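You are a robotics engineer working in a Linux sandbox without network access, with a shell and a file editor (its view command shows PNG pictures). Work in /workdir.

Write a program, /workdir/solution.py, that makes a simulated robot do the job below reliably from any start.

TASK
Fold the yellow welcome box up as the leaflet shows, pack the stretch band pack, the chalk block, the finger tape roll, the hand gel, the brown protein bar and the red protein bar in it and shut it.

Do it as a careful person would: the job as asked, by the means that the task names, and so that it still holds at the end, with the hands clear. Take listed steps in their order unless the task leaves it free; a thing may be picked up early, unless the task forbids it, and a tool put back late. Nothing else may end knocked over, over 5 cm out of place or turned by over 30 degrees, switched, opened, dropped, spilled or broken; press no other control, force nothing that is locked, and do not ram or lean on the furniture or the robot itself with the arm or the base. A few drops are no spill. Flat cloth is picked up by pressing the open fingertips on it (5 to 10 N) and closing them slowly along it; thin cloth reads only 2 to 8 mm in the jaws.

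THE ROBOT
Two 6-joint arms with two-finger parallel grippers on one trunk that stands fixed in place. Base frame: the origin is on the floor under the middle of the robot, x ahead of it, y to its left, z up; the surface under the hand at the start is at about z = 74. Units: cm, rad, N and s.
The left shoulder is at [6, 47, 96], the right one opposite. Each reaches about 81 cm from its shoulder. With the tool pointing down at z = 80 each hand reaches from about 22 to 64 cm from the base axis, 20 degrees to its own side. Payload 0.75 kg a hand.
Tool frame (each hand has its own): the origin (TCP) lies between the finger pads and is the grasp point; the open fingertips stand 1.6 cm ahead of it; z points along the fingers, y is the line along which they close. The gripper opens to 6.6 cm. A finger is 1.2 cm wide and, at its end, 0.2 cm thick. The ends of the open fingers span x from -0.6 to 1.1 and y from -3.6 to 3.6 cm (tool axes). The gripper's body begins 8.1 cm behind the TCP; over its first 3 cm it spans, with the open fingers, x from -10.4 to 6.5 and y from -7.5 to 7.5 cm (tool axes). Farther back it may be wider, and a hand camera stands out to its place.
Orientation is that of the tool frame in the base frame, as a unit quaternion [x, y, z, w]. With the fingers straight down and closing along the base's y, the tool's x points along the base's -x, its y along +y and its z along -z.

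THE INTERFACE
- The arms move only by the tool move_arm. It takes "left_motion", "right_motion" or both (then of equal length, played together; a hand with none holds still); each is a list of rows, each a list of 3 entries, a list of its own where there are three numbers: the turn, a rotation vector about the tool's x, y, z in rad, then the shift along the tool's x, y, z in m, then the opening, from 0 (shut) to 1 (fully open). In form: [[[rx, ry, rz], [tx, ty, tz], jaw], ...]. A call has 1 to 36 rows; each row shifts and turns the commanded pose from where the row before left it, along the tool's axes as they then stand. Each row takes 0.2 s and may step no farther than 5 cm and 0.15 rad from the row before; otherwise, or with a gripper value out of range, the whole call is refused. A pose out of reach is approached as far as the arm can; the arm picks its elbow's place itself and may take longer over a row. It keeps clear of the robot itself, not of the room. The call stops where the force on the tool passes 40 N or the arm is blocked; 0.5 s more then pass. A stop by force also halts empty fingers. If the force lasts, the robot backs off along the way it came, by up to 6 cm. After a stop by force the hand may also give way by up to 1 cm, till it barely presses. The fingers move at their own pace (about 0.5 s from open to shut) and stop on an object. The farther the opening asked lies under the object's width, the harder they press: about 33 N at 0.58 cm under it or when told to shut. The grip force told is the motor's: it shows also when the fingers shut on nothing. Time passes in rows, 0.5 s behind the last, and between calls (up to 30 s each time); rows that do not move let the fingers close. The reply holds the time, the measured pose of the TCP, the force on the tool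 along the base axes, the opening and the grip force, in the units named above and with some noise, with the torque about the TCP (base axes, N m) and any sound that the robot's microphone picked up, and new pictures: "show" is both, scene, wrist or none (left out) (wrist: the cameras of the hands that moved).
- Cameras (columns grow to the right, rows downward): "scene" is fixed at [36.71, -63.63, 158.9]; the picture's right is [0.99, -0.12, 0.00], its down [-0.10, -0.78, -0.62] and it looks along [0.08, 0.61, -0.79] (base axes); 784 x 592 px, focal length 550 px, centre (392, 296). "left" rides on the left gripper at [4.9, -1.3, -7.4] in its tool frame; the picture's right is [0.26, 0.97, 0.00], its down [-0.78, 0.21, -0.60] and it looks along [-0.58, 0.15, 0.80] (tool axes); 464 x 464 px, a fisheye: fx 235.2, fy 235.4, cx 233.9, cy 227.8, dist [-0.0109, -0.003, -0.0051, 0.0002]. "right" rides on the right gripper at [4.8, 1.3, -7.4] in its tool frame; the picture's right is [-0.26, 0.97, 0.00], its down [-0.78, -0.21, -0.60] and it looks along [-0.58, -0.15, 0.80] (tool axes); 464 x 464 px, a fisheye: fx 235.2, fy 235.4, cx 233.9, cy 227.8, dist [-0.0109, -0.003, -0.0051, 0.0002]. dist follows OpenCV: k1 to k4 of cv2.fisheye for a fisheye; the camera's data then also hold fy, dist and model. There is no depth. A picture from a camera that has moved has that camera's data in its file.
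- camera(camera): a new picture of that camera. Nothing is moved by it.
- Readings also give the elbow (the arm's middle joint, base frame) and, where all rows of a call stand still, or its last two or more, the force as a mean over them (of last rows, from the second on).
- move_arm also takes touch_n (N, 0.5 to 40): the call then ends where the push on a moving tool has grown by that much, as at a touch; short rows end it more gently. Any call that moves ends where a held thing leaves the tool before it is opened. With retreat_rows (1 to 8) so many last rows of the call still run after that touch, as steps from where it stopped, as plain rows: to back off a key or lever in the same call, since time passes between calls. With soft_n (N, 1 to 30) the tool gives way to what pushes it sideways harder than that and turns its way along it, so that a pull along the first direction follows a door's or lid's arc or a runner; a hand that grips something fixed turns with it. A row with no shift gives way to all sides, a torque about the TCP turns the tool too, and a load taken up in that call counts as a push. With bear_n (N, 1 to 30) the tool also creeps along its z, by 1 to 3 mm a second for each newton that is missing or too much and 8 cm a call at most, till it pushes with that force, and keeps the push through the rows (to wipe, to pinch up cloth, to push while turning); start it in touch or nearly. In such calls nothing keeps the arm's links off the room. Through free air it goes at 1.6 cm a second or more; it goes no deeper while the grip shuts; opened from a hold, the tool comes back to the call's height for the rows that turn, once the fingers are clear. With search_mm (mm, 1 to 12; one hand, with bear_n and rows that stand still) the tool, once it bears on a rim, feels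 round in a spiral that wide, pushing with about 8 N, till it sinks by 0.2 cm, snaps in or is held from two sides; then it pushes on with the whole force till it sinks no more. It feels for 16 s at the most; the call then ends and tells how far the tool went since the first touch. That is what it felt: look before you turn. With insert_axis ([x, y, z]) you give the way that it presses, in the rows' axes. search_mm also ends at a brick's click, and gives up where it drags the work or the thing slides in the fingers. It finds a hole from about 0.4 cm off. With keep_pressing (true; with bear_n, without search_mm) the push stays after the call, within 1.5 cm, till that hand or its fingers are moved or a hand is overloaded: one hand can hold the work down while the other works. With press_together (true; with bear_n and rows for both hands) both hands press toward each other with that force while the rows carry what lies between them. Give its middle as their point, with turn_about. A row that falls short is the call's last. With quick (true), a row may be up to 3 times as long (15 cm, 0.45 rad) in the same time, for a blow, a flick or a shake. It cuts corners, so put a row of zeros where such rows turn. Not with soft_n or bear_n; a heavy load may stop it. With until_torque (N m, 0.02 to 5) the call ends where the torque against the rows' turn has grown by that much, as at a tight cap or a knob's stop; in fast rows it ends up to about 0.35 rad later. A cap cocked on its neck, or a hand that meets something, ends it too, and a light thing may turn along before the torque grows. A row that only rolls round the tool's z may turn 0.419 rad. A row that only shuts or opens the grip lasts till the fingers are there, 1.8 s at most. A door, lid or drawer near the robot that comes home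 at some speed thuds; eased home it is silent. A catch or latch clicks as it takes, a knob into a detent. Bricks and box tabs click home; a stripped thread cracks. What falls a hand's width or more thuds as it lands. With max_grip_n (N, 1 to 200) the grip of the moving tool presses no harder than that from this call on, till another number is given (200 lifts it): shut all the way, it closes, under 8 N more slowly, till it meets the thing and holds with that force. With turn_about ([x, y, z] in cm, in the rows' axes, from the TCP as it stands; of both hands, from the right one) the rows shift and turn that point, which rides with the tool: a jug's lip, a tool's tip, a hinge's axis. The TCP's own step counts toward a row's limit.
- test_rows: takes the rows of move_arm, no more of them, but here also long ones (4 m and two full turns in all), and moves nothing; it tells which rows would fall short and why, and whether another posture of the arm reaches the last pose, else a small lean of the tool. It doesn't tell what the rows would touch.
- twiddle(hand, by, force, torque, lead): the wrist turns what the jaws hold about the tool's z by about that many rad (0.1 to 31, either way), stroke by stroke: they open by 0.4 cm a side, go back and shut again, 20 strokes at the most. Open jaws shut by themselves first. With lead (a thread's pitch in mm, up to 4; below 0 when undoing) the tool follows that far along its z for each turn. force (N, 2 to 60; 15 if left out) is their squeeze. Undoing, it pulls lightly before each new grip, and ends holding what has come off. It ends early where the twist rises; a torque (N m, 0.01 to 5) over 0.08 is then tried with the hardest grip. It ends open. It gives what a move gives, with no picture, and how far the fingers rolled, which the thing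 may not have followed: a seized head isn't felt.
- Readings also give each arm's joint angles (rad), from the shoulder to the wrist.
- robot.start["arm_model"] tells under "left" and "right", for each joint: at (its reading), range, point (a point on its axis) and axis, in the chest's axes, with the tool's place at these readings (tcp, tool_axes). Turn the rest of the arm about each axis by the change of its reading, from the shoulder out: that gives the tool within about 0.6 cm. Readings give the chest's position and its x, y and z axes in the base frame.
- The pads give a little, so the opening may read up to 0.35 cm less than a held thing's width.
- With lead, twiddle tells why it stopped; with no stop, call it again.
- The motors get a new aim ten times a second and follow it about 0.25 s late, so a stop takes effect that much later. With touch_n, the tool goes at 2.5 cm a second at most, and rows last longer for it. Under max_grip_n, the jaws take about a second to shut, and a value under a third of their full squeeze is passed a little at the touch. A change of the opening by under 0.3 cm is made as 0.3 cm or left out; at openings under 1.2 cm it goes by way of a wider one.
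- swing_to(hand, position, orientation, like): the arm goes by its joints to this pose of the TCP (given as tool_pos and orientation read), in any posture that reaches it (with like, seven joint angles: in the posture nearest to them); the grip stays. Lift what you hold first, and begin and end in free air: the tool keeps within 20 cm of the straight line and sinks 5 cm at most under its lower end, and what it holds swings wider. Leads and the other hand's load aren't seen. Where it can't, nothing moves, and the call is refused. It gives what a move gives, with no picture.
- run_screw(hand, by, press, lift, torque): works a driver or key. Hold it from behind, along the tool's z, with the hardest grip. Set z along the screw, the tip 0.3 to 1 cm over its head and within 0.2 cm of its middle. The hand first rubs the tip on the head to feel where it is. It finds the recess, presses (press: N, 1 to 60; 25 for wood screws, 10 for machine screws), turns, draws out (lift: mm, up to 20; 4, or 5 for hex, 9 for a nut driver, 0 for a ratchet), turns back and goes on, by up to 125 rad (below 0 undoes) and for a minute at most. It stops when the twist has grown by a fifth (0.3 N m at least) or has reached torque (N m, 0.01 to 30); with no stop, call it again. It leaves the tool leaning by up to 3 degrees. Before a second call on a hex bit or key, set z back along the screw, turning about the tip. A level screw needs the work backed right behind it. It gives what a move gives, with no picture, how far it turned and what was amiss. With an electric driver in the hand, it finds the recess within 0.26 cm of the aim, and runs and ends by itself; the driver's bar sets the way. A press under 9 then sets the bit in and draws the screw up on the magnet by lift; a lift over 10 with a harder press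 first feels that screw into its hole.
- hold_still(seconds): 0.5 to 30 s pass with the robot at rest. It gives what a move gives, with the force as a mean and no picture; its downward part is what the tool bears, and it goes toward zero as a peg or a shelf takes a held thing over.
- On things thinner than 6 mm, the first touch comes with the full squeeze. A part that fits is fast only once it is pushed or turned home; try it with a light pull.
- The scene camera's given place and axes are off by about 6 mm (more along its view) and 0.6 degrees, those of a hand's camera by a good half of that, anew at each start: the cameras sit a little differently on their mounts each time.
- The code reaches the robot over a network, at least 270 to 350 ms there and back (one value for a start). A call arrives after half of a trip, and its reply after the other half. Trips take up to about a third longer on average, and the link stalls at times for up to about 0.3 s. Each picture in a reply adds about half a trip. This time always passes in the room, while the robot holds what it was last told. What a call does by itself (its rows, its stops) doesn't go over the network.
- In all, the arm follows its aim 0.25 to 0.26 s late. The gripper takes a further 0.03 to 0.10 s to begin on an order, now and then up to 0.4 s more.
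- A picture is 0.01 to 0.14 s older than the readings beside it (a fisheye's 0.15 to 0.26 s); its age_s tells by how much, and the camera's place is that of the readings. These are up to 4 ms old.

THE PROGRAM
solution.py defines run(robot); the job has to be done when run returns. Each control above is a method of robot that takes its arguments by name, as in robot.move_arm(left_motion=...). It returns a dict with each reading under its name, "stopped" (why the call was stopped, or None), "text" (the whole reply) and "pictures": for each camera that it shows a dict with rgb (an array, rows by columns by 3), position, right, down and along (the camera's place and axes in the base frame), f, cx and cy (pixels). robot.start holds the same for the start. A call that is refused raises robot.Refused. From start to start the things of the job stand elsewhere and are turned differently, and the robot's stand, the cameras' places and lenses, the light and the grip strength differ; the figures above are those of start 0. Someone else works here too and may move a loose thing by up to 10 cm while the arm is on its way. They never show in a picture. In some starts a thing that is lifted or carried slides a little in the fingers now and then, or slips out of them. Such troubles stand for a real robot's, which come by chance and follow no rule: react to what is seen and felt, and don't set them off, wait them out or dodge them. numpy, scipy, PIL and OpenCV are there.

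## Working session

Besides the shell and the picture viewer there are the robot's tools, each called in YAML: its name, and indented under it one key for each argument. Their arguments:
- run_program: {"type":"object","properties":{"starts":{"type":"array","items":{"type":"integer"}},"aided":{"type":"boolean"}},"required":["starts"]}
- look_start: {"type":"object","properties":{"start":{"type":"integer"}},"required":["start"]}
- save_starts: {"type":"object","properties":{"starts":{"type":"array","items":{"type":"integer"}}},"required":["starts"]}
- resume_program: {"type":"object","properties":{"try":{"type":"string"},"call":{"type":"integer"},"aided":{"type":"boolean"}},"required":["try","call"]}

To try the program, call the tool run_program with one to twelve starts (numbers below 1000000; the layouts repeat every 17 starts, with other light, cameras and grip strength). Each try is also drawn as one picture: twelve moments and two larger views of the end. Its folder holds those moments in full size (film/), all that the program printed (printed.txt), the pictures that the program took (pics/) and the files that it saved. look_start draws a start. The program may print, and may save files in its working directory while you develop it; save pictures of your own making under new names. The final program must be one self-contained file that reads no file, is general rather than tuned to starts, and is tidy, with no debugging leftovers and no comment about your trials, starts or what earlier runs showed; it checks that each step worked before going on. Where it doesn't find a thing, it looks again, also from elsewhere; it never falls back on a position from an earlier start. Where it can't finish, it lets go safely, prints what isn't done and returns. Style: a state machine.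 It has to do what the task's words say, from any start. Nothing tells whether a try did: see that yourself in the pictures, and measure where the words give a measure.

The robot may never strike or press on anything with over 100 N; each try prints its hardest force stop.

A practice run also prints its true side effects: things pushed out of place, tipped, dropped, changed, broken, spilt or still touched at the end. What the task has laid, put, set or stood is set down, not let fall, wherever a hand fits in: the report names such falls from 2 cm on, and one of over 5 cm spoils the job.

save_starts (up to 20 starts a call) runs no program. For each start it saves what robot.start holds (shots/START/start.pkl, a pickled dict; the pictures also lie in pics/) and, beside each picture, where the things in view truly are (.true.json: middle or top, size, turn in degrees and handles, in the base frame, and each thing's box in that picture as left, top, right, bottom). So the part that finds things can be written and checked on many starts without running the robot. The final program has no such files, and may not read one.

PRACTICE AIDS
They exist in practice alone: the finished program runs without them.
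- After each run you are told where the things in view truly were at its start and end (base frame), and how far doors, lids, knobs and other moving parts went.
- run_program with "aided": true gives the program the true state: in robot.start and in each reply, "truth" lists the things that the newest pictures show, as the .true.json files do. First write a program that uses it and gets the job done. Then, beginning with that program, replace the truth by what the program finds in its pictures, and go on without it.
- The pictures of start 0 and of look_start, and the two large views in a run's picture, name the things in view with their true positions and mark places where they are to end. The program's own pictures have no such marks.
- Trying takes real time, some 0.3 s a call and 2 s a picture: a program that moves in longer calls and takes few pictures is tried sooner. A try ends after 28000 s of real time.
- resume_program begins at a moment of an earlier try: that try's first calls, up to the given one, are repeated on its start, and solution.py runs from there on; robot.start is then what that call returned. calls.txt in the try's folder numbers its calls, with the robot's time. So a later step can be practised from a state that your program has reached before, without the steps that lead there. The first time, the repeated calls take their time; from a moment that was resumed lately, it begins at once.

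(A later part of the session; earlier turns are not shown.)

```bash
cd /workdir; cat dev/job.py dev/dbg.py
```

```text
SIDES_PLACE, FRONT_PLACE, PACKING_PLACE = (42.5, -5, -18), (40.3, -4.8, 11), (41, 3.5, 0)
FAR_WING_PLACE, NEAR_WING_PLACE = (42, 7, -3), (43.5, 7.6, 3.5)
EAR_ORDER = ('far back ear', 'near back ear', 'far front ear', 'near front ear')
TRIES, SETBACKS = 5, 25


class Job:
    """The state machine: each state does one step, checks it, and gives the state that follows."""

    def __init__(self, robot):
        self.robot = robot
        self.hands = Packer(robot)
        self.left, self.right = self.hands.left, self.hands.right
        self.state = self.find_blank
        self.peaks = {'far side': 143, 'near side': 143, 'front': 100, 'tuck': 112, 'far wing': 155, 'near wing': 156}
        self.calibrated = self.locked = False
        self.unsure = None

    @property
    def folds(self):
        return self.hands.box.folds

    def run(self):
        in_a_row = in_all = 0
        while self.state:
            try:
                if in_a_row:
                    self.recover()
                self.state, in_a_row = self.state(), 0
            except (Setback, self.robot.Refused, ValueError, cv2.error) as trouble:
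                in_a_row, in_all = in_a_row + 1, in_all + 1
                print(f'{self.state.__name__}: {trouble}')
                if in_a_row >= TRIES or in_all == SETBACKS:
                    self.state = None if self.state == self.give_up else self.give_up
                    in_a_row = TRIES - 2

    def let_go(self):
        hands = self.hands
        if hands.set_down:
            hands.rig.go(self.left, Pose(jaw=0.0), rest=3)
            hands.put_down(self.left)
        for arm in sorted(hands.rig.arms, key=lambda arm: arm is hands.holder):
            if arm.jaw < 1 and arm.opening > 0.1:
                hands.rig.go(arm, Pose(jaw=3.0), rest=2, max_grip_n=200)
            hands.lift(arm)

    def recover(self):
        """Get both hands clear and look afresh."""
        self.let_go()
        self.hands.overviews.clear()
        self.hands.placed = None
        if self.calibrated and self.state != self.give_up:
            self.hands.survey(*(self.unsure or (self.left, 0, 2)))

    def find_blank(self):
        hands = self.hands
        view = View(self.robot.camera(camera='scene')['pictures']['scene'])
        found = search_box([view], flat_box(40, -8, 0), 27, 180)
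        box, agreement, _ = fit_outline(view, found, (2, 2, 0.3, 0.01, 0.01, 0.15), (12, 9, 7, 5, 4, 4))
        if agreement < 0.45:
            hands.park(self.left)
            hands.park(self.right)
            raise Setback('the blank is not to be seen')
        hands.box = flat_box(*box.p[:2], box.yaw)
        return self.calibrate

    def calibrate(self):
        try:
            self.hands.calibrate()
        except Setback:
            self.find_blank()
            raise
        self.calibrated = True
        return self.crease_sides

    def crease(self, arm, name, alongs, panel, wanted, seen_from, **how):
        """Fold a flap and see that it stays folded far enough; if not, the next try takes it farther."""
        self.unsure = (arm, *seen_from, [name])
        self.hands.fold_flap(arm, name, alongs, panel, self.peaks[name], **how)
        self.hands.survey(*self.unsure)
        if self.folds[name] < wanted:
            self.peaks[name] += min((wanted + 3 - self.folds[name]) * 1.3, 8) * (self.folds[name] > wanted - 25)
            raise Setback(f'the {name} springs back too far')
        self.unsure = None

    def crease_sides(self):
        for name, arm, u in (('far side', self.right, 4), ('near side', self.left, -4)):
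            if self.folds[name] < 79:
                self.hands.place(SIDES_PLACE)
                self.crease(arm, name, [3, 5, 0], 'base', 79, (u, 0), press=6, dwell=10)
                return self.crease_sides
        return self.turn_ears

    def turn_ears(self):
        for name in EAR_ORDER:
            if self.folds[name] < 80:
                arm = self.right if 'back' in name else self.left
                self.hands.place(FRONT_PLACE)
                self.unsure = (arm, 0, 0, [name])
                self.hands.turn_ear(arm, name, 150)
                self.hands.locate(self.hands.view(arm), [name])
                if self.folds[name] < 80:
                    raise Setback(f'the {name} is not turned in')
                self.unsure = None
                return self.turn_ears
        return self.raise_front

    def raise_front(self):
        self.hands.place(FRONT_PLACE)
        self.crease(self.left, 'front', [0, 2, -2], 'base', 25, (0, 8), slant=20)
        return self.roll_front

    def roll_front(self):
        if self.folds['front'] < 25:
            return self.raise_front
        if self.folds['front'] < 80:
            self.unsure = (self.left, 0, 6, ['front'], [dict(self.folds), ROLLED_UP, SPRUNG_OPEN])
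            if not self.hands.lies_near(FRONT_PLACE, 3.5):
                self.hands.place(FRONT_PLACE)
            self.hands.roll_front(self.left)
            self.hands.survey(*self.unsure)
            if self.folds['front'] < 80:
                raise Setback('the front wall springs open again')
        return self.lock_front

    def lock_front(self):
        """The tabs click home in their slots; if they have not yet, the rim is pressed again."""
        hands = self.hands
        if self.folds['front'] < 80:
            return self.roll_front
        hands.note_folds(ROLLED_UP)
        if hands.rig.clicks < 2:
            hands.lock_front(self.left)
        if hands.rig.clicks < 2:
            raise Setback('the front wall is not locked')
        self.locked, self.unsure = True, None
        return self.crease_lid_flaps

    def crease_lid_flaps(self):
        for name, alongs, wanted, seen_from, hold, dwell in (('tuck', [3, 5, 1], 55, (0, -26), 32, 3),
                                                             ('far wing', [-1.8, 0], 88, (3, -22), 28, 10),
                                                             ('near wing', [1.8, 0], 88, (-3, -22), 28, 10)):
            if self.folds[name] < wanted:
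                self.hands.place(NEAR_WING_PLACE if name == 'near wing' else FAR_WING_PLACE)
                self.crease(self.right, name, alongs, 'lid', wanted, seen_from, hold=hold, dwell=dwell)
                return self.crease_lid_flaps
        return self.raise_back

    def raise_back(self):
        hands = self.hands
        if self.folds['back'] < 12:
            hands.place(PACKING_PLACE)
        self.unsure = (self.left, 0, 0, ['back'])
        hands.raise_back(self.right)
        hands.park(self.right)
        hands.survey(*self.unsure)
        if self.folds['back'] < 25:
            raise Setback('the back wall does not stay up')
        self.unsure = None
        return self.pack

    def pack(self):
        hands = self.hands
        for thing in THINGS:
            if thing not in hands.packed:
                lying, views = hands.seek(self.left, thing)
                if hands.make_room(self.left, thing, lying, PACKING_PLACE):
                    lying, views = hands.seek(self.left, thing)
                hands.carry(self.left, thing, lying, views)
                if not hands.is_packed(self.left, thing):
                    raise Setback(f'the {thing.name} does not lie at its place in the box')
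                hands.packed.append(thing)
                return self.pack
        return self.shut_lid

    def shut_lid(self):
        hands = self.hands
        self.unsure = (self.left, 0, 3, ['back', 'lid', 'back', 'lid'])
        if self.folds['lid'] < 5:
            hands.survey(self.left, 0, 2, ['back'])
        if self.folds['back'] + self.folds['lid'] < 160:
            hands.place(PACKING_PLACE)
            hands.tuck_lid_in(self.left, self.right)
        hands.press_lid(self.left)
        hands.rig.wait(5)
        hands.survey(*self.unsure)
        if self.folds['back'] + self.folds['lid'] < 175:
            raise Setback('the lid does not stay shut')
        return self.finish

    def finish(self):
        self.hands.park(self.left)
        self.hands.park(self.right)
        print('The box is folded, packed and shut.')

    def give_up(self):
        missing = [thing.name for thing in THINGS if thing not in self.hands.packed]
        print('Not done:', '; '.join(['the box is not folded up'] * (not self.locked)
                                     + [f'the {name} is not packed' for name in missing] + ['the lid is not shut']))
        self.hands.park(self.left)
        self.hands.park(self.right)


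def run(robot):
    Job(robot).run()

import pickle, copy, traceback, time
np.set_printoptions(precision=2, suppress=True, linewidth=200)
LOG=[]; TRUTH={}; MARKS={}; BASE=[0]; DBG={}; OUT=[]; COUNT=[0]
_print=print
def log(*a,end='\n'): OUT.append(' '.join(str(np.round(x,2) if isinstance(x,float) else x) for x in a)+end)
def print(*a):
    import sys
    e=sys.exc_info()[1]
    log('!!',N(),*a); _print(N(),*a)
    if isinstance(e,(ValueError,cv2.error)): log(traceback.format_exc()); _print('EXC',traceback.format_exc()[-600:])
def short(n): return n.replace('yellow welcome box','').strip().replace('right ','near ').replace('left ','far ').replace('wall top','rim').replace(' wall','').replace('lid flap','tuck').replace('lid ','')
def N(): return '#%d'%(BASE[0]+COUNT[0])
class Counted:
    def __init__(s,r): s.r=r; s.start=r.start; s.Refused=r.Refused
    def __getattr__(s,k):
        f=getattr(s.r,k)
        def call(**kw):
            if SHOW[0] and k=='move_arm': kw['show']='both'
            COUNT[0]+=1; reply=f(**kw)
            if 'truth' in reply: TRUTH.update({short(t['name']):t for t in reply['truth']})
            return reply
        return call
SHOW=[False]; JOB=[None]
_take=Rig.take
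def _t(self,reply):
    r=_take(self,reply); h=JOB[0].hands
    LOG.append(dict(reply,n=BASE[0]+COUNT[0],box=(h.box.R,h.box.p,dict(h.box.folds)),aim={a.name:a.aim for a in self.arms},cal={a.name:(a.offset,a.camera_shift,a.camera_turn,a.table_tint) for a in self.arms}))
    if reply['stopped']: print('STOP',reply['stopped'][:130])
    for l in reply['text'].split('\n'):
        if 'heard' in l: log(N(),l[-110:])
        if 'out of reach' in l: print(l[-110:])
    return r
Rig.take=_t
_move=Rig.move
def _m(self,ways,**o):
    r=_move(self,ways,**o)
    who=[f.name for f in traceback.extract_stack() if f.name not in('_m','go','move','<module>')][-1]
    if who not in('travel','picture','lift','settle'):
        log(N(),who,*['%s d %s F %s op %.2f'%(a.name[0],a.p-a.aim[1],np.round(a.force),a.opening) for a in ways],tru() if SHOW[0] else '')
    return r
Rig.move=_m
def tru():
    t={short(t['name']):t for t in JOB[0].hands.rig.reply.get('truth',[])}; b=t.get('')
    return 'T %s %s'%(b and '%.1f %.1f %.0f/%d'%(*b['centre'][:2],(b['yaw']+360)%360-180,b['tilt']),' '.join('%s=%.0f'%(''.join(w[0] for w in k.split()) if ' ' in k else k,v['now']) for k,v in sorted(t.items()) if 'now' in v and abs(v['now'])>0.7))
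_fit=fit_outline
def fit_outline(*a,**k):
    r=_fit(*a,**k); DBG.setdefault('q',[]).append(round(r[1],2)); return r
_locate=Hands.locate
def _l(s,view,folds=(),shapes=({},)):
    DBG['q']=[]
    try: return _locate(s,view,folds,shapes)
    finally: b=s.box; log(N(),'  V',b.p[:2],'%.1f'%b.yaw,'q',*DBG['q'],{k:round(b.folds[k]) for k in list(folds)+['inner']*(len(shapes)>1)},tru())
Hands.locate=_l
_lsq=least_squares
def least_squares(*a,**k):
    r=_lsq(*a,**k); DBG['cal']=r.cost; return r
_cal=Hands.calibrate
def _c(s):
    DBG['q']=[]
    try: _cal(s)
    finally: log(N(),'cal',DBG.get('cal'),*DBG['q'],s.box.p,s.box.yaw,tru())
Hands.calibrate=_c
_choose=choose
def choose(dislike,*groups):
    t0=time.process_time(); v=_choose(dislike,*groups); k=0; sp=[]
    for g in groups:
        n=len(g[0].option); sp+=[c.spare for c in g if list(c.option)==v[k:k+n]][:1]; k+=n
    who=traceback.extract_stack()[-2].name
    if who not in('view_down',): log(N(),'  choose',who,v,np.array(sp),'%.1fs'%(time.process_time()-t0))
    return v
_lies=Packer.lies_at
def _li(s,view,thing,near=None,misfit=1.2):
    r=_lies(s,view,thing,near,misfit); t=TRUTH.get(thing.name)
    log(N(),'  I',thing.name[:6],r and (r.p,round(r.heading),round(float(r.misfit),1)),'T',t and (t['centre'],t['yaw'],t.get('tilt'))); return r
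Packer.lies_at=_li
def mark(job,name):
    h=job.hands; k=name; i=1
    while k in MARKS: i+=1; k='%s%d'%(name,i)
    MARKS[k]=copy.deepcopy(dict(call=BASE[0]+COUNT[0],truth=TRUTH,box=(h.box.R,h.box.p,dict(h.box.folds)),holder=h.holder and h.holder.name,clicks=h.rig.clicks,
        ease=h.ease,placed=h.placed,packed=[t.name for t in h.packed],state=name,job={k:v for k,v in job.__dict__.items() if k not in('robot','hands','left','right','state','unsure')},
        arms=[({k:v for k,v in a.__dict__.items() if k!='kin'},a.kin.__dict__) for a in h.rig.arms]))
    log('== MARK',k,N(),'t=%.0f'%h.rig.reply.get('time_s',0))
def restore(robot,m):
    job=object.__new__(Job); h=job.hands=object.__new__(Packer); g=h.rig=object.__new__(Rig); job.robot=g.robot=robot; g.reply=robot.start; arms=[]
    for d,k in m['arms']:
        a=object.__new__(Arm); a.__dict__.update(d); a.kin=object.__new__(Kinematics); a.kin.__dict__.update(k); arms.append(a)
    g.arms=tuple(arms); g.left,g.right=h.left,h.right=job.left,job.right=arms; h.box=Box(*m['box']); TRUTH.update(m['truth']); BASE[0]=m['call']
    h.holder=m['holder'] and getattr(h,m['holder']); g.clicks=m['clicks']; h.ease=m['ease']; h.placed=m.get('placed'); h.packed=[t for t in THINGS if t.name in m['packed']]; h.overviews={}; h.set_down=None
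    job.__dict__.update(m['job']); job.unsure=None; job.peaks.setdefault('front',100); job.state=getattr(job,{'crease_rim':'raise_front'}.get(m['state'],m['state'])); JOB[0]=job
    return job
def resume(robot,run,name): return restore(robot,pickle.load(open('/workdir/runs/%s/marks.pkl'%run,'rb'))[name])
def _wrap(name):
    f=getattr(Job,name)
    def g(self):
        if self.state.__name__==name:
            if name==STOP_AT: return None
            mark(self,name); SHOW[0]=name in SHOW_IN
        return f(self)
    g.__name__=name; setattr(Job,name,g)
for _n in [n for n,f in Job.__dict__.items() if callable(f) and n not in('__init__','run','let_go','recover','crease') and f.__code__.co_argcount==1]: _wrap(_n)
RESUME=None; STOP_AT=None; SHOW_IN=(); SCRIPT=None
def run(robot):
    robot=Counted(robot)
    try:
        if RESUME: job=resume(robot,*RESUME)
        else:
            TRUTH.update({short(t['name']):t for t in robot.start.get('truth',[])}); job=JOB[0]=Job(robot)
        SCRIPT(job) if SCRIPT else job.run()
    finally:
        pickle.dump([robot.start]+LOG,open('log.pkl','wb')); pickle.dump(MARKS,open('marks.pkl','wb')); open('dbg.txt','w').write(''.join(OUT))
```

```bash
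cd /workdir; sed -n 1,290p dev/hands.py
```

```text
DIG, THRUST = 10.0, 11.0
ROLLED = ('front', 'rim', 'inner')
ROLLED_UP = dict.fromkeys(ROLLED + ('near side', 'far side', 'near front ear', 'far front ear'), 90.0)
SPRUNG_OPEN = {**ROLLED_UP, 'front': 50.0, 'rim': 42.0, 'inner': 62.0}
FINGER_BALL_COUNT = 2 * len(FINGER_BALLS)


class Hands:
    """Both hands and what they know of the box: getting about, looking, sliding the card and holding it down."""

    def __init__(self, robot):
        self.rig = Rig(robot)
        self.left, self.right = self.rig.arms
        self.box = flat_box(40, -8, 0)
        self.holder = self.placed = None
        self.ease = 0.0

    def other(self, arm):
        return self.right if arm is self.left else self.left

    def move(self, ways, **options):
        if not self.rig.move(ways, **options):
            raise Setback('an arm was stopped')

    def go(self, arm, *way, **options):
        self.move({arm: way}, **options)

    def note_folds(self, folds):
        self.box = self.box.folded(folds)

    def lift(self, arm):
        if arm is self.holder:
            self.holder = None
        self.rig.go(arm, Pose(), above(Pose(*arm.aim, arm.jaw), self.box))
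        if arm.lost:
            self.rig.swing(arm, arm.R, arm.p + UP * 1.5)

    def travel(self, arm, pose):
        """Go to a pose over the top of everything; the other hand makes room if it is in the way."""
        if arm.lost or arm is self.holder:
            self.lift(arm)
        start, goal = above(Pose(*arm.aim, arm.jaw), self.box), above(pose, self.box)
        q0, q1 = arm.kin.inverse(start.R, start.p, arm.q)[0], arm.kin.solve(goal.R, goal.p)[0]
        stages = np.linspace(0, 1, 3 + int(np.abs(q1 - q0).max() / 0.27))[1:-1]
        way = [start] + [above(Pose(*arm.kin.forward(q0 + (q1 - q0) * t), pose.jaw), self.box) for t in stages] + [goal, pose]
        other = self.other(arm)
        if gap_between(balls(arm, way[1:]), balls(other, [Pose(*other.aim, other.jaw)])) < 0.7:
            self.park(other)
        self.go(arm, *way, turn=0.14)
        if np.linalg.norm(arm.p - pose.p) > 1.6:
            arm.lost = True
            raise Setback(f'the {arm.name} hand is not where it was sent')

    def park(self, arm):
        p = np.array([33, np.sign(arm.kin.shoulder[1]) * 32, TABLE + 20])
        if np.linalg.norm(arm.aim[1] - p) > 1:
            self.travel(arm, Pose(tool_axes(-UP, x=-level(p - arm.kin.shoulder)), p, FULL_OPENING))

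    def sight_blank(self, arm):
        """Fits of the flat blank in pictures from several postures, for the calibration."""
        self.park(self.other(arm))
        side, shots, mounts = np.sign(arm.kin.shoulder[1]), [], []
        for (u, v, z), lean, bank, roll in (((0, 5, 15), 10, 0, 0), ((-8, 2, 11), 0, 15, 60),
                                            ((6, 8, 12), 30, -15, -50), ((8, -6, 11), 35, 10, 30)):
            p = self.box(u, v * side - 6, z)
            away = level(p - arm.kin.shoulder)
            R = spin(away, bank * side) @ tool_axes(leaning(away, lean), x=-away) @ spin(UP, roll * side)
            beyond = np.linalg.norm(p - R[:, 2] * WRIST - arm.kin.shoulder) - ARM_REACH + 2.5
            self.travel(arm, Pose(R, p - away * max(beyond, 0), FULL_OPENING))
            picture = self.rig.picture(arm)
            shots.append((View(picture), arm.told[0], arm.q_now))
            mounts.append(find_mount(picture, arm))
        arm.camera_shift = np.median([mount for mount in mounts if mount is not None] or [np.zeros(3)], 0)
        sightings = []
        for view, R, q in shots:
            view.eye = view.eye + R @ arm.camera_shift
            seen, agreement, covariance = fit_outline(view, search_box([view], self.box, 4.5, 5), LOOSE)
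            if agreement > 0.7:
                sightings.append((arm, q, seen, covariance))
        if len(sightings) < 3:
            raise Setback(f'the {arm.name} camera does not find the blank')
        arm.table_tint = table_tint([view for view, _, _ in shots], self.box)
        return sightings

    def calibrate(self):
        for arm in self.rig.arms:
            arm.offset, arm.camera_turn = np.zeros(6), np.eye(3)
            arm.read(self.rig.reply)
            arm.rebase()
        self.box = calibrate(self.rig.arms, self.sight_blank(self.left) + self.sight_blank(self.right), self.box)
        for arm in self.rig.arms:
            arm.read(self.rig.reply)
            arm.rebase()

    def view(self, arm):
        return arm.view(self.rig.picture(arm))

    def view_down(self, arm, point, height=13):
        """A picture from over a point of the table."""
        away = level(point - arm.kin.shoulder)

        def poses(lean, back):
            return [Pose(tool_axes(leaning(away, lean), x=-away), point + UP * height + away * (4 - back), FULL_OPENING)]
        options = product(range(10, 50, 5), (0, 4, 8, 12))
        option = choose(lambda lean, back: lean / 100 + back / 10, candidates(arm, options, poses, self.box))
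        self.travel(arm, poses(*option)[0])
        return self.view(arm)

    def locate(self, view, folds=(), shapes=({},)):
        """Bring the box's place and these folds up to date from a picture; tells how far the box has moved.

        Where the box may have one of several shapes, the one that fits best is taken."""
        def fitted(box):
            slack = {name: 4 for name, angle in box.folds.items() if angle > 3}
            if 3 < box.folds['front'] < 80:
                slack.update(front=10, inner=15)
            bent, agreement, _ = fit_outline(view, box, slack=slack | dict.fromkeys(folds, 25))
            for name in folds:
                box = box.folded({name: measure_fold(view, bent.folded({name: box.folds[name]}), name)})
                bent = bent.folded({name: box.folds[name]})
            if folds:
                bent, agreement, _ = fit_outline(view, bent, reaches=(10, 7, 5, 4), slack=slack | dict.fromkeys(folds, 4))
            return agreement, flat_box(*bent.p[:2], bent.yaw, box.folds)

        def rating(fit):
            return fit[0] - np.linalg.norm(fit[1].p - self.box.p) / 20
        agreement, box = max((fitted(self.box.folded(shape)) for shape in shapes), key=rating)
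        if agreement < 0.6:
            better, elsewhere = max((fitted(search_box([view], self.box.folded(shape), 12, 30)) for shape in shapes), key=rating)
            if better > agreement + 0.15:
                agreement, box = better, elsewhere
        if agreement < 0.45:
            raise Setback('the box is not seen as expected')
        moved = max(np.linalg.norm(box(u, v) - self.box(u, v)) for u, v in product((-10, 10), (-8, 8)))
        self.box = box
        return moved

    def survey(self, arm, u, v, folds=(), shapes=({},)):
        self.locate(self.view_down(arm, self.box(u, v)), folds, shapes)

    def confirm(self, arm):
        """A last look before the hand goes to work."""
        if self.locate(self.view(arm)) > 2.0:
            raise Setback('the box has moved')

    def pressing(self, arm, point, lean, roll, bank=0.0, force=0.0):
        away = level(point - arm.kin.shoulder)
        R = spin(away, bank) @ tool_axes(leaning(away, lean), x=-away) @ spin(UP, roll)
        return touching(R, point, force=-UP * force)

    def drag(self, goal, spots, traction):
        """Slide the card to a goal with a fingertip of each hand on it, at spots {arm: (u, v)}.

        The card follows only a share {arm: traction} of a finger's way, so the fingers go farther. Gives the shares found."""
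        start = self.box
        turn = (goal.yaw - start.yaw + 180) % 360 - 180
        ways, tracks = {}, {}
        for arm, spot in spots.items():
            shift = goal(*spot) - start(*spot)
            slip = unit(shift) * min(np.linalg.norm(shift) * (1 / traction[arm] - 1) + 0.15, 6.0)
            tracks[arm] = track = [flat_box(*(start.p + (goal.p - start.p) * t)[:2], start.yaw + turn * t)(*spot, CARD)
                                   + slip * (t - 0.5) for t in np.linspace(0, 1, 9)]

            def poses(lean, roll, k=0):
                return [self.pressing(arm, track[k], lean, roll)]
            option = choose(lambda lean, roll: lean / 200 - min(0, margins(arm, poses(lean, roll, -1), goal).min() - 1),
                            candidates(arm, product(range(10, 41, 5), (-30, 0, 30)), poses, start))
            first = poses(*option)[0]
            ways[arm] = [first] + [touching(first.R, point - UP * 0.1, force=unit(shift) * 4.5 * (k > 0) - UP * 9)
                                   for k, point in enumerate(track)]
            self.travel(arm, above(first, start))
        self.confirm(self.right)
        self.move({arm: [raised(way[0], 1.0)] for arm, way in ways.items()})
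        self.move({arm: way[:2] for arm, way in ways.items()}, step=0.6)
        self.move({arm: [pose._replace(p=pose.p + UP * np.clip(arm.p[2] - way[0].p[2], -0.3, 0.3)) for pose in way[2:]]
                   for arm, way in ways.items()}, step=2.0)
        self.box = goal
        lifted = {arm: raised(Pose(arm.aim[0], arm.p, 0.0), 1.0) for arm in ways}
        self.move({arm: [pose, above(pose, self.box)] for arm, pose in lifted.items()})
        self.survey(self.right, 0, -14)
        strokes = {arm: track[-1] - track[0] for arm, track in tracks.items()}
        return {arm: np.clip(((self.box(*spots[arm]) - start(*spots[arm])) @ stroke + 3 * traction[arm]) / (stroke @ stroke + 3), 0.4, 1)
                for arm, stroke in strokes.items()}

    def haul(self, arm, goal):
        """Slide the box to a goal, with the jaws astride its front wall."""
        def poses(lean):
            return [with_tip_at(Hinge(box, 'front').tool(arm, 0, lean)[0], 3.4, 0, box(0, 8.3, 3.8)) for box in (self.box, goal)]
        option = choose(lambda lean: lean / 20, candidates(arm, product(range(0, 36, 5)), poses, self.box, skip=PANELS))
        self.travel(arm, above(poses(*option)[0], self.box))
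        self.confirm(arm)
        start, end = poses(*option)
        self.go(arm, above(start, self.box))
        self.rig.settle(arm)
        self.go(arm, start, step=1.5)
        self.go(arm, Pose(jaw=0.0), rest=3, max_grip_n=20)
        if arm.opening < 0.55:
            raise Setback('the jaws miss the front wall')
        self.go(arm, end._replace(jaw=0.0), step=1.2, turn=0.05, rest=1)
        self.box = goal
        self.go(arm, Pose(jaw=3.4), rest=2, max_grip_n=200)
        self.lift(arm)
        self.survey(arm, 0, 2)

    def lies_near(self, place, slack):
        return np.linalg.norm(self.box.p[:2] - place[:2]) < slack and abs(self.box.yaw - place[2]) < 2.5 * slack

    def place(self, place):
        """Bring the card to a place (x, y, yaw) on the table, unless it lies there."""
        x, y, yaw = place
        spots = {self.left: (0, -5 * (self.box.folds['inner'] > 45)) if self.box.folds['front'] > 10 else (-2, 12), self.right: (0, -22)}
        turning = abs(self.box.yaw - yaw) * 0.3 / max(np.linalg.norm(self.box.p[:2] - [x, y]), 1)
        traction = dict.fromkeys(spots, np.interp(turning, (0, 1), (0.97, 0.68)))
        for slack in (1.8 if place == self.placed else 1.0, 0.9, 1.0, 1.2, 1.5, 2.0):
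            if self.lies_near(place, slack):
                self.placed = place
                return
            if slack < 2.0 and self.box.folds['inner'] > 80:
                self.haul(self.left, flat_box(x, y, yaw, self.box.folds))
            elif slack < 2.0:
                traction = self.drag(flat_box(x, y, yaw, self.box.folds), spots, traction)
        raise Setback('the card does not slide to its place')

    def set_to_work(self, arm, options, poses, skip, dislike, panel, unease, force, later=None):
        """Bring a hand over the start of its work, and press a flat panel down with the other where unease(point) is least."""
        other, force = self.other(arm), force - self.ease
        corners = PANELS[panel].outline
        spots = product(*[np.linspace(low + 1.9, high - 1.9, 8) for low, high in zip(corners.min(0), corners.max(0))])
        points = [self.box(*spot, CARD) for spot in spots]
        works = candidates(arm, options, lambda *option: poses(*option, count=6), self.box, skip=skip)
        works = sorted((work for work in works if work.spare > TOO_TIGHT),
                       key=lambda work: dislike(*work.option) - min(work.spare, ENOUGH))[:24]
        uneases = {(work.option, k): unease(point, *work.option) for work in works for k, point in enumerate(points)}
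        likely = sorted(range(len(points)), key=lambda k: min((uneases[work.option, k] for work in works), default=0)
                        + max(0, np.linalg.norm((points[k] - other.kin.shoulder)[:2]) - 67) / 3)[:21]

        def hold(k, lean, roll, bank, push=0.0):
            return self.pressing(other, points[k] - UP * 0.1 * (push > 0), lean, roll, bank, push)

        def cost(*values):
            option, (k, lean, roll, bank) = values[:-4], values[-4:]
            return dislike(*option) + uneases[option, k] + lean / 200 + 0.5 * (lean > 40) + abs(roll) / 500 + abs(bank) / 100
        holds = candidates(other, product(likely, range(10, 48, 6), range(-90, 91, 30), (-15, 0, 15)),
                           lambda *option: [hold(*option, force)], later or self.box)
        values = choose(cost, works, holds)
        option, grip = values[:-4], values[-4:]
        self.travel(arm, above(poses(*option, count=6)[0], self.box))
        self.travel(other, raised(hold(*grip), 0.8))
        pressed = self.rig.go(other, hold(*grip), hold(*grip, force - 9), step=0.5, rest=1)
        missing = np.clip(force - np.linalg.norm(other.force), -5, 10)
        if not (pressed and self.rig.go(other, hold(*grip, force - 9 + missing))):
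            self.ease = min(self.ease + 2, 6)
            raise Setback('the holding hand was stopped')
        self.holder = other
        self.confirm(arm)
        return option


class Folder(Hands):
    """The folds."""

    def edge_pose(self, arm, hinge, along, tilt, lean, flip, angle, push=0.0, outside=0.0, down=0.0):
        """The outer fingertip against a flap's edge. It turns with the flap, for it slips off at a slant of 45 degrees."""
        R, outer = hinge.tool(arm, -min(tilt, 37 - angle), lean, flip)
        lift = hinge.radial(angle + 90) * hinge.torque(angle, 0) / hinge.width * (push > 0)
        force = lift - hinge.radial(angle) * push - UP * down
        return touching(R, hinge.point(along, hinge.width + outside, angle, CARD / 2), FULL_OPENING, outer, force)

    def start_flap(self, arm, hinge, option, peak):
        """Raise a flat flap by friction, with a fingertip pushed hard against its edge, till the crease takes a set.

        Gives how far from its expected place the edge was felt."""
        def pose(*how):
            return self.edge_pose(arm, hinge, *option, *how)
        self.go(arm, raised(pose(0, 0, 1.0), 0.7))
        self.rig.settle(arm, 0.3, 1)
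        self.go(arm, pose(0, 0, 1.0, 4), step=0.7, rest=1)
        felt = UP * np.clip(arm.p[2] - arm.aim[1][2], -0.5, 0.25)
        hinge.middle = hinge.middle + felt
        self.go(arm, pose(0, 5, -0.1, 1.5), step=0.6, rest=1)
        farther = hinge.out * np.clip((arm.p - pose(0).p) @ hinge.out, -0.4, 0.3)
        hinge.middle, felt = hinge.middle + farther, felt + farther
        holding = Pose(load=self.holder.load)
        bracing = Pose(load=holding.load + np.r_[hinge.out * THRUST * 0.3, 0, 0, 0])
        self.move({arm: [pose(0, 0, 0.5, 3), pose(0, 0, 0.5, DIG), pose(0, THRUST, 0, DIG)],
                   self.holder: [holding] * 3 + [bracing]}, step=0.7)
        self.go(arm, *[pose(angle, THRUST) for angle in np.linspace(4, peak, 5)], step=1.2)
        self.move({arm: [pose(22, THRUST / 2), pose(12, 0, 1.2)], self.holder: [holding]}, step=0.8)
```

```bash
cd /workdir; sed -n 291,560p dev/hands.py
```

```text
        return felt

    def sweep_poses(self, arm, name, peak, along, tilt, lean, flip, count):
        """Poses in which the outer finger's pad gets under a flap's raised edge and takes it over to a peak angle."""
        hinge, rest = Hinge(self.box, name), self.box.folds[name]
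        R, outer = hinge.tool(arm, -tilt, lean, flip)
        flush = 88 - tilt
        first = min(hinge.width * np.sin(np.radians(min(rest, 90))), 1.7)
        poses = []
        for angle in np.linspace(rest, peak, count):
            depth = max(first, np.interp(angle, (30, flush), (0.0, 1.7)))
            tip = hinge.point(along, hinge.width, angle, CARD / 2) - hinge.radial(max(angle, flush)) * depth
            push = hinge.radial(angle + 90) * hinge.torque(angle, rest) / (hinge.width - depth * (angle > flush))
            thrust = -hinge.radial(angle) * np.interp(angle, (30, 60), (4, 0)) - UP * 3 * (tip[2] < TABLE + 0.3)
            poses.append(touching(R, tip, FULL_OPENING, outer, push + thrust))
        return [Pose(R, poses[0].p + hinge.out * 1.2, FULL_OPENING, poses[0].load * [0, 0, 1, 0, 0, 0])] + poses

    def fold_flap(self, arm, name, alongs, panel, peak, hold=31, press=0, dwell=0, slant=10):
        """Fold a flap about its level hinge to a peak angle, from which it springs back part of the way.

        The front wall is started at its rim, where two creases share the bend."""
        flat = bool(self.box.folds[name] < 20)
        if flat:
            self.note_folds(dict.fromkeys(ROLLED if name == 'front' else [name], 0.0))
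        hinge = Hinge(self.box, name)
        first_hinge, first_peak = (Hinge(self.box, 'rim'), 43) if name == 'front' else (Hinge(self.box, name), 36)

        def poses(*option, count):
            return self.sweep_poses(arm, name, peak, *option, count)

        def all_poses(*option, count):
            first, *rest = poses(*option, count=count)
            return [first] + [self.edge_pose(arm, first_hinge, *option, first_peak)] * flat + rest

        def dislike(along, tilt, lean, flip):
            return alongs.index(along) / 10 + abs(tilt - slant) / 20 + lean / 100 - flip / 10

        def unease(point, along, *_):
            edge, lift = hinge.point(along, hinge.width, 0), hinge.torque(90, 0) / hinge.width
            centre = ((point * hold - edge * lift) / (hold - lift) - self.box.p) @ self.box.R
            tipping = (PANELS[panel].normals @ centre[:2] - PANELS[panel].offsets).max()
            return abs((point - edge) @ hinge.axis) / 12 + max(0, tipping + 0.7)
        option = self.set_to_work(arm, product(alongs, (slant, 15), range(0, 46, 5), (1, -1)), all_poses, carried_by(name),
                                  dislike, panel, unease, hold)
        felt = np.zeros(3)
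        if flat:
            first_hinge = Hinge(self.box, 'rim' if name == 'front' else name)
            felt = self.start_flap(arm, first_hinge, option, first_peak)
            self.note_folds({name: np.degrees(0.9 / hinge.width)} | ({'inner': 18} if name == 'front' else {}))
        way = [pose._replace(p=pose.p + felt) for pose in poses(*option, count=15)]
        self.go(arm, way[0], step=1.5)
        self.go(arm, *way[1:], step=0.8)
        if press:
            self.go(arm, Pose(load=arm.load * (1 + press / np.linalg.norm(arm.load[:3]))))
        if dwell:
            self.rig.wait(dwell)
        self.note_folds({name: max(self.box.folds[name], rest_after(peak))})
        self.go(arm, *[raised(pose, 0.3) for pose in poses(*option, count=5)[:0:-1]], step=1.5)
        self.lift(arm)

    def ear_poses(self, name, angles, z, flip):
        """Poses in which the jaws hold an ear by its top edge as it goes round its upright hinge."""
        hinge = Hinge(self.box.folded({PANELS[name].parent: 88}), name)
        return [with_tip_at(tool_axes(z, y=hinge.radial(angle + 90) * flip), 0.0, 0, hinge.point(0, 3.6, angle) + UP * 1.1)
                for angle in angles]

    def turn_ear(self, arm, name, peak):
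        rest = self.box.folds[name]
        away = Hinge(self.box, name).middle - arm.kin.shoulder

        def poses(lean, flip, count):
            way = self.ear_poses(name, np.linspace(rest, peak, count), leaning(away, lean), flip)
            return [way[0]._replace(jaw=4.5)] + way
        lean, flip = self.set_to_work(arm, product(range(0, 16, 5), (-1, 1)), poses, carried_by(PANELS[name].parent),
                                      lambda lean, flip: lean / 12, 'base',
                                      lambda point, *_: np.linalg.norm(point - self.box.p) / 20, 28)
        way = poses(lean, flip, count=13)
        self.go(arm, way[0], step=2)
        self.grip_card(arm, way[1], name)
        self.go(arm, *way[2:], step=1.0)
        self.rig.wait(10)
        self.note_folds({name: rest_after(peak)})
        back = self.ear_poses(name, np.linspace(peak, rest_after(peak), 6), leaning(away, lean), flip)
        self.go(arm, *back, back[-1]._replace(jaw=3.0), rest=2, step=1.5, max_grip_n=200)
        self.lift(arm)

    def grip_card(self, arm, pose, name):
        self.go(arm, pose, rest=3, max_grip_n=20)
        if not 0.1 < arm.opening < 0.8:
            raise Setback(f'the jaws miss the {name}')

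    def roll_pose(self, arm, along, lean, total):
        """The inner finger stands the front wall up and rolls the inner wall over, the outer one behind the wall.

        At first it pushes close to the rim, so that the first of the rim's two creases takes its share of the bend."""
        front, rest = Hinge(self.box, 'front'), self.box.folds['front']
        box = self.box.folded({'front': min(total, 91), 'rim': np.clip(total - 91, 0, 90), 'inner': max(total - 181, 0)})
        hinge, angle = Hinge(box, 'inner'), box.folds['inner']
        R, outer = front.tool(arm, -np.interp(total, (120, 175), (32, 0)), lean)
        radius = np.interp(total, (50, 88, 205, 243), (3.7, 1.1, 1.1, 3.7))
        point, push = hinge.point(along, radius, angle, CARD / 2), hinge.radial(angle + 90)
        tip = tip_against(R, -outer, point, push, hinge.radial(angle), np.interp(total, (50, 80), (1.6, 0)))
        span = (front.middle - tip) @ front.out + np.interp(total, (170, 215), (1.3, 0.25))
        force = (-front.out * np.interp(total, (min(rest, 85), 91, 115, 150, 190), (0, 2, 5, 4, 0))
                 - UP * np.interp(total, (100, 130, 180, 205, 243), (0, 5, 11, 12, 8)))
        return with_tip_at(R, np.clip(span, 0, FULL_OPENING), -outer, tip, force)

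    def stand_up_poses(self, arm, along, lean):
        """Poses in which the outer finger stands up a front wall that has been rolled once and has sprung open."""
        front, poses = Hinge(self.box, 'front'), []
        for angle, tilt, jaw in ((32, 45, 6.6), (50, 45, 6.6), (65, 40, 6.6), (80, 30, 6.0), (91, 25, 4.9), (91, 12, 4.7)):
            R, outer = front.tool(arm, -tilt, lean)
            poses.append(with_tip_at(R, jaw, outer, front.point(along, 4.3, angle, 0.3), front.radial(angle + 90) * 3 * (angle > 50)))
        return poses

    def roll_front(self, arm):
        """Roll the front wall over the ears till its tabs catch in their slots."""
        def poses(along, lean, count):
            if self.box.folds['inner'] > 45:
                return self.stand_up_poses(arm, along, lean)
            return [self.roll_pose(arm, along, lean, total) for total in np.linspace(self.box.folds['front'] - 8, 190, count + 3)]
        option = self.set_to_work(arm, product((0, -2, 2), range(0, 21, 5)), poses, carried_by('front'),
                                  lambda along, lean: abs(along) / 10 + lean / 100, 'base',
                                  lambda point, along, _: np.abs((point - self.box(along, 0)) @ self.box.R) @ [1 / 8, 1 / 25, 0], 31)
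        way, last = poses(*option, count=16), [self.roll_pose(arm, *option, total) for total in np.linspace(199, 243, 6)]
        self.go(arm, way[0])
        for pose in way[1:]+last[:2]: self.go(arm, pose, step=0.9) # DBG
        self.lift(self.other(arm))
        self.rig.go(arm, *last[2:], step=0.9)
        self.clamp_front(arm)
        self.rig.go(arm, Pose(), Pose(jaw=FULL_OPENING), rest=1, max_grip_n=200)
        self.lift(arm)

    def clamp_front(self, arm):
        """With the jaws astride the front wall: squeeze the inner wall upright and keep it so with a light grip."""
        hinge = Hinge(self.box, 'front')
        self.note_folds(ROLLED_UP)
        for _ in range(4):
            arm.rebase()
            tip = arm.p + arm.R[:, 2] * 1.6
            p = arm.p + hinge.out * ((hinge.middle - tip) @ hinge.out - 0.33) + UP * (TABLE + 1.3 - tip[2])
            self.rig.go(arm, Pose(p=p, jaw=0.0), rest=5, step=0.3, max_grip_n=200)
            arm.rebase()
            closed = arm.opening < 1.0
            self.rig.go(arm, Pose(load=np.r_[-UP * 12, 0, 0, 0]), rest=4, max_grip_n=9)
            if closed:
                return arm.opening > 0.55
        return False

    def rim_pose(self, arm, along, lean, force=0.0):
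        """The pose in which the shut fingertips lie across the rim of the front wall."""
        away = 2 * level(self.box(along, 8) - arm.kin.shoulder) - self.box.R[:, 1] * np.sign(arm.kin.shoulder[1])
        R = tool_axes(leaning(away, lean), x=-away)
        return with_tip_at(R, 0.0, 0, self.box(along, 8.1, 5.85), leaning(away, lean / 2) * force)

    def press_rim(self, arm, along, lean, force):
        self.confirm(arm)
        pose = self.rim_pose(arm, along, lean)
        self.go(arm, raised(pose, 1.2))
        self.rig.settle(arm)
        self.rig.go(arm, pose, self.rim_pose(arm, along, lean, force), step=0.5, rest=3)
        self.rig.go(arm, pose, raised(pose, 3))

    def lock_front(self, arm):
        self.travel(arm, above(self.rim_pose(arm, 0, 5), self.box))
        self.press_rim(arm, 0, 5, 22)
        self.lift(arm)

    def pinch_poses(self, arm, angles, along, lean):
        """Poses in which the jaws hold the tuck flap as the lid and back wall rise by these angles."""
        poses = []
        for angle in angles:
            lid = min(angle * 0.6, 17)
            box = self.box.folded({'back': angle - lid * 0.75, 'lid': lid})
            R, _ = Hinge(box.folded({'back': 0}), 'lid').tool(arm, angle + box.folds['tuck'] - 90, lean)
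            poses.append(with_tip_at(R, 0.0, 0, Hinge(box, 'tuck').point(along, 2.6, box.folds['tuck'])))
        return poses

    def lid_poses(self, arm, states):
        """Poses in which the shut fingers push on the lid's outside, for back wall and lid angles and depths from its edge."""
        away = level(level(self.box(0, -10) - arm.kin.shoulder) + self.box.R[:, 1])
        poses = []
        for back, lid, depth in states:
            R = tool_axes(leaning(away, np.interp(back + lid, (40, 120), (35, 46))), x=-away)
            hinge = Hinge(self.box.folded({'back': back}), 'lid')
            point, push = hinge.point(0, hinge.width - depth, lid, CARD / 2), hinge.radial(lid + 90)
            tips = [tip_against(R, finger, point, push, hinge.radial(lid), depth) for finger in (-1, 1)]
            poses.append(with_tip_at(R, 0.0, 0, min(tips, key=lambda tip: tip @ push), push))
        return poses

    def behind(self, pose, distance):
        return Pose(pose.R, pose.p - self.box.R[:, 1] * distance, pose.jaw)

    def raise_back(self, arm):
        """Lift the lid by its tuck flap till a finger fits under it, then push it on till the back wall stands."""
        def pinch(along, lean, count):
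            way = self.pinch_poses(arm, np.linspace(0, 64, count), along, lean)
            return [way[0]._replace(jaw=5.0)] + way
        option = self.set_to_work(arm, product((0, 3), range(0, 31, 10)), pinch, carried_by('back'),
                                  lambda along, lean: along / 10 + lean / 100, 'base',
                                  lambda point, *_: np.linalg.norm(point - self.box(0, 3)) / 8, 16,
                                  self.box.folded({'back': 90, 'lid': 22}))
        if self.box.folds['back'] < 12:
            way = pinch(*option, count=9)
            self.go(arm, way[0]._replace(p=way[0].p - way[0].R[:, 2] * 4), way[0], step=2)
            self.grip_card(arm, way[1], 'tuck flap')
            self.go(arm, *way[2:], step=1.5)
            self.go(arm, *way[8:3:-1], way[4]._replace(jaw=5.0), rest=2, max_grip_n=200)
            self.note_folds({'back': 18, 'lid': 0})
            self.lift(arm)
        way = self.lid_poses(arm, [(10, 0, 1), (20, 2, 1.5), (30, 5, 2.5), (45, 8, 3.5), (60, 10, 6), (75, 12, 8), (88, 13, 8), (90, 17, 8)])
        self.travel(arm, self.behind(way[0], 6))
        self.go(arm, *way, step=1.5)
        self.rig.wait(3)
        self.note_folds({'back': 45, 'lid': 0})
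        self.go(arm, *way[:1:-1], self.behind(way[2], 7), step=2.5)

    def brace_pose(self, end, height):
        """The pose in which the open fingertips touch the front (1) or back (-1) wall from outside."""
        outward = self.box.R[:, 1] * end
        R = tool_axes(leaning(-outward, 47), x=outward)
        return Pose(R, self.box(0, end * 8.8, height) - R @ np.array([-0.1, 0, 1.6]), FULL_OPENING)

    def corner_pose(self, lid, tuck, push=0.0, hover=0.0):
        """The pose in which one fingertip lies on the lid and the other on the tuck flap, astride their crease."""
        hinge = Hinge(self.box.folded({'back': 90, 'lid': lid}), 'tuck')
        upper, lower = hinge.point(0, -2.6, 0, CARD / 2 + hover), hinge.point(0, 2.6, tuck, CARD / 2)
        R = tool_axes(np.cross(unit(upper - lower), hinge.axis), x=-self.box.R[:, 0])
        force = hinge.radial(tuck + 90) * push + hinge.up * (hover < 0.5)
        return Pose(R, (upper + lower) / 2 - R @ lowest_corner(R), np.linalg.norm(upper - lower), np.r_[force, 0, 0, 0])

    def tuck_lid_in(self, front, rear):
        """One hand brings the lid over; the other takes it by its corner and leads the tuck flap in behind the front wall."""
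        self.travel(front, self.behind(raised(self.brace_pose(1, 3.2), 6), -2))
        self.confirm(front)
        brace = self.brace_pose(1, 3.2)
        self.go(front, self.behind(brace, -1), self.behind(brace, -0.1), step=1.5)
        low = min(self.box.folds['back'] - 10, 28)
        way = self.lid_poses(rear, [(low, 0, 2.5), (45, 8, 3.5), (60, 18, 5), (75, 28, 6), (86, 38, 7), (90, 48, 7), (90, 55, 8), (90, 61, 8)])
        self.travel(rear, self.behind(way[0], 6))
        self.note_folds({'back': 90, 'lid': 61})
        self.go(rear, *way, step=1.5)
        tuck = self.box.folds['tuck']
        corner = self.corner_pose(62, tuck, hover=0.8)
        self.go(front, self.behind(raised(brace, 3), -5), self.behind(raised(corner, 3), -9), self.behind(raised(corner, 3), -2))
        self.go(front, corner, self.corner_pose(65, tuck + 4, 0.5, 0.3), step=1)
        brace = self.brace_pose(-1, 1.5)
        self.go(rear, self.behind(raised(way[-1], 2), 6), self.behind(raised(brace, 5), 5), self.behind(brace, 2))
        self.go(rear, brace, step=0.7)
        states = [(66, 90, 2.5), (67, 112, 5), (73, 112, 5), (79, 112, 5), (81, 85, 0)]
        way = [self.corner_pose(*state) for state in states]
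        self.go(front, *way, self.behind(raised(way[-1], 1), -2), self.behind(raised(way[-1], 5), -3), step=0.6)
        self.note_folds({'back': 88, 'lid': 83, 'tuck': 90})
        self.go(rear, self.behind(brace, 3), self.behind(raised(brace, 9), 7))

    def press_lid(self, arm):
        """Press the lid down with one finger till the other one rests on the front wall."""
        def pose(force=0.0):
            return touching(tool_axes(-UP, x=-self.box.R[:, 0]), self.box(0, 6.7, 5.8), 3.0, force=-UP * force)
        self.travel(arm, above(pose(), self.box))
        self.go(arm, raised(pose(), 2.6))
        self.go(arm, pose(), pose(8), step=0.6, rest=2)
        self.note_folds({'back': 88, 'lid': 92})
        self.lift(arm)
```

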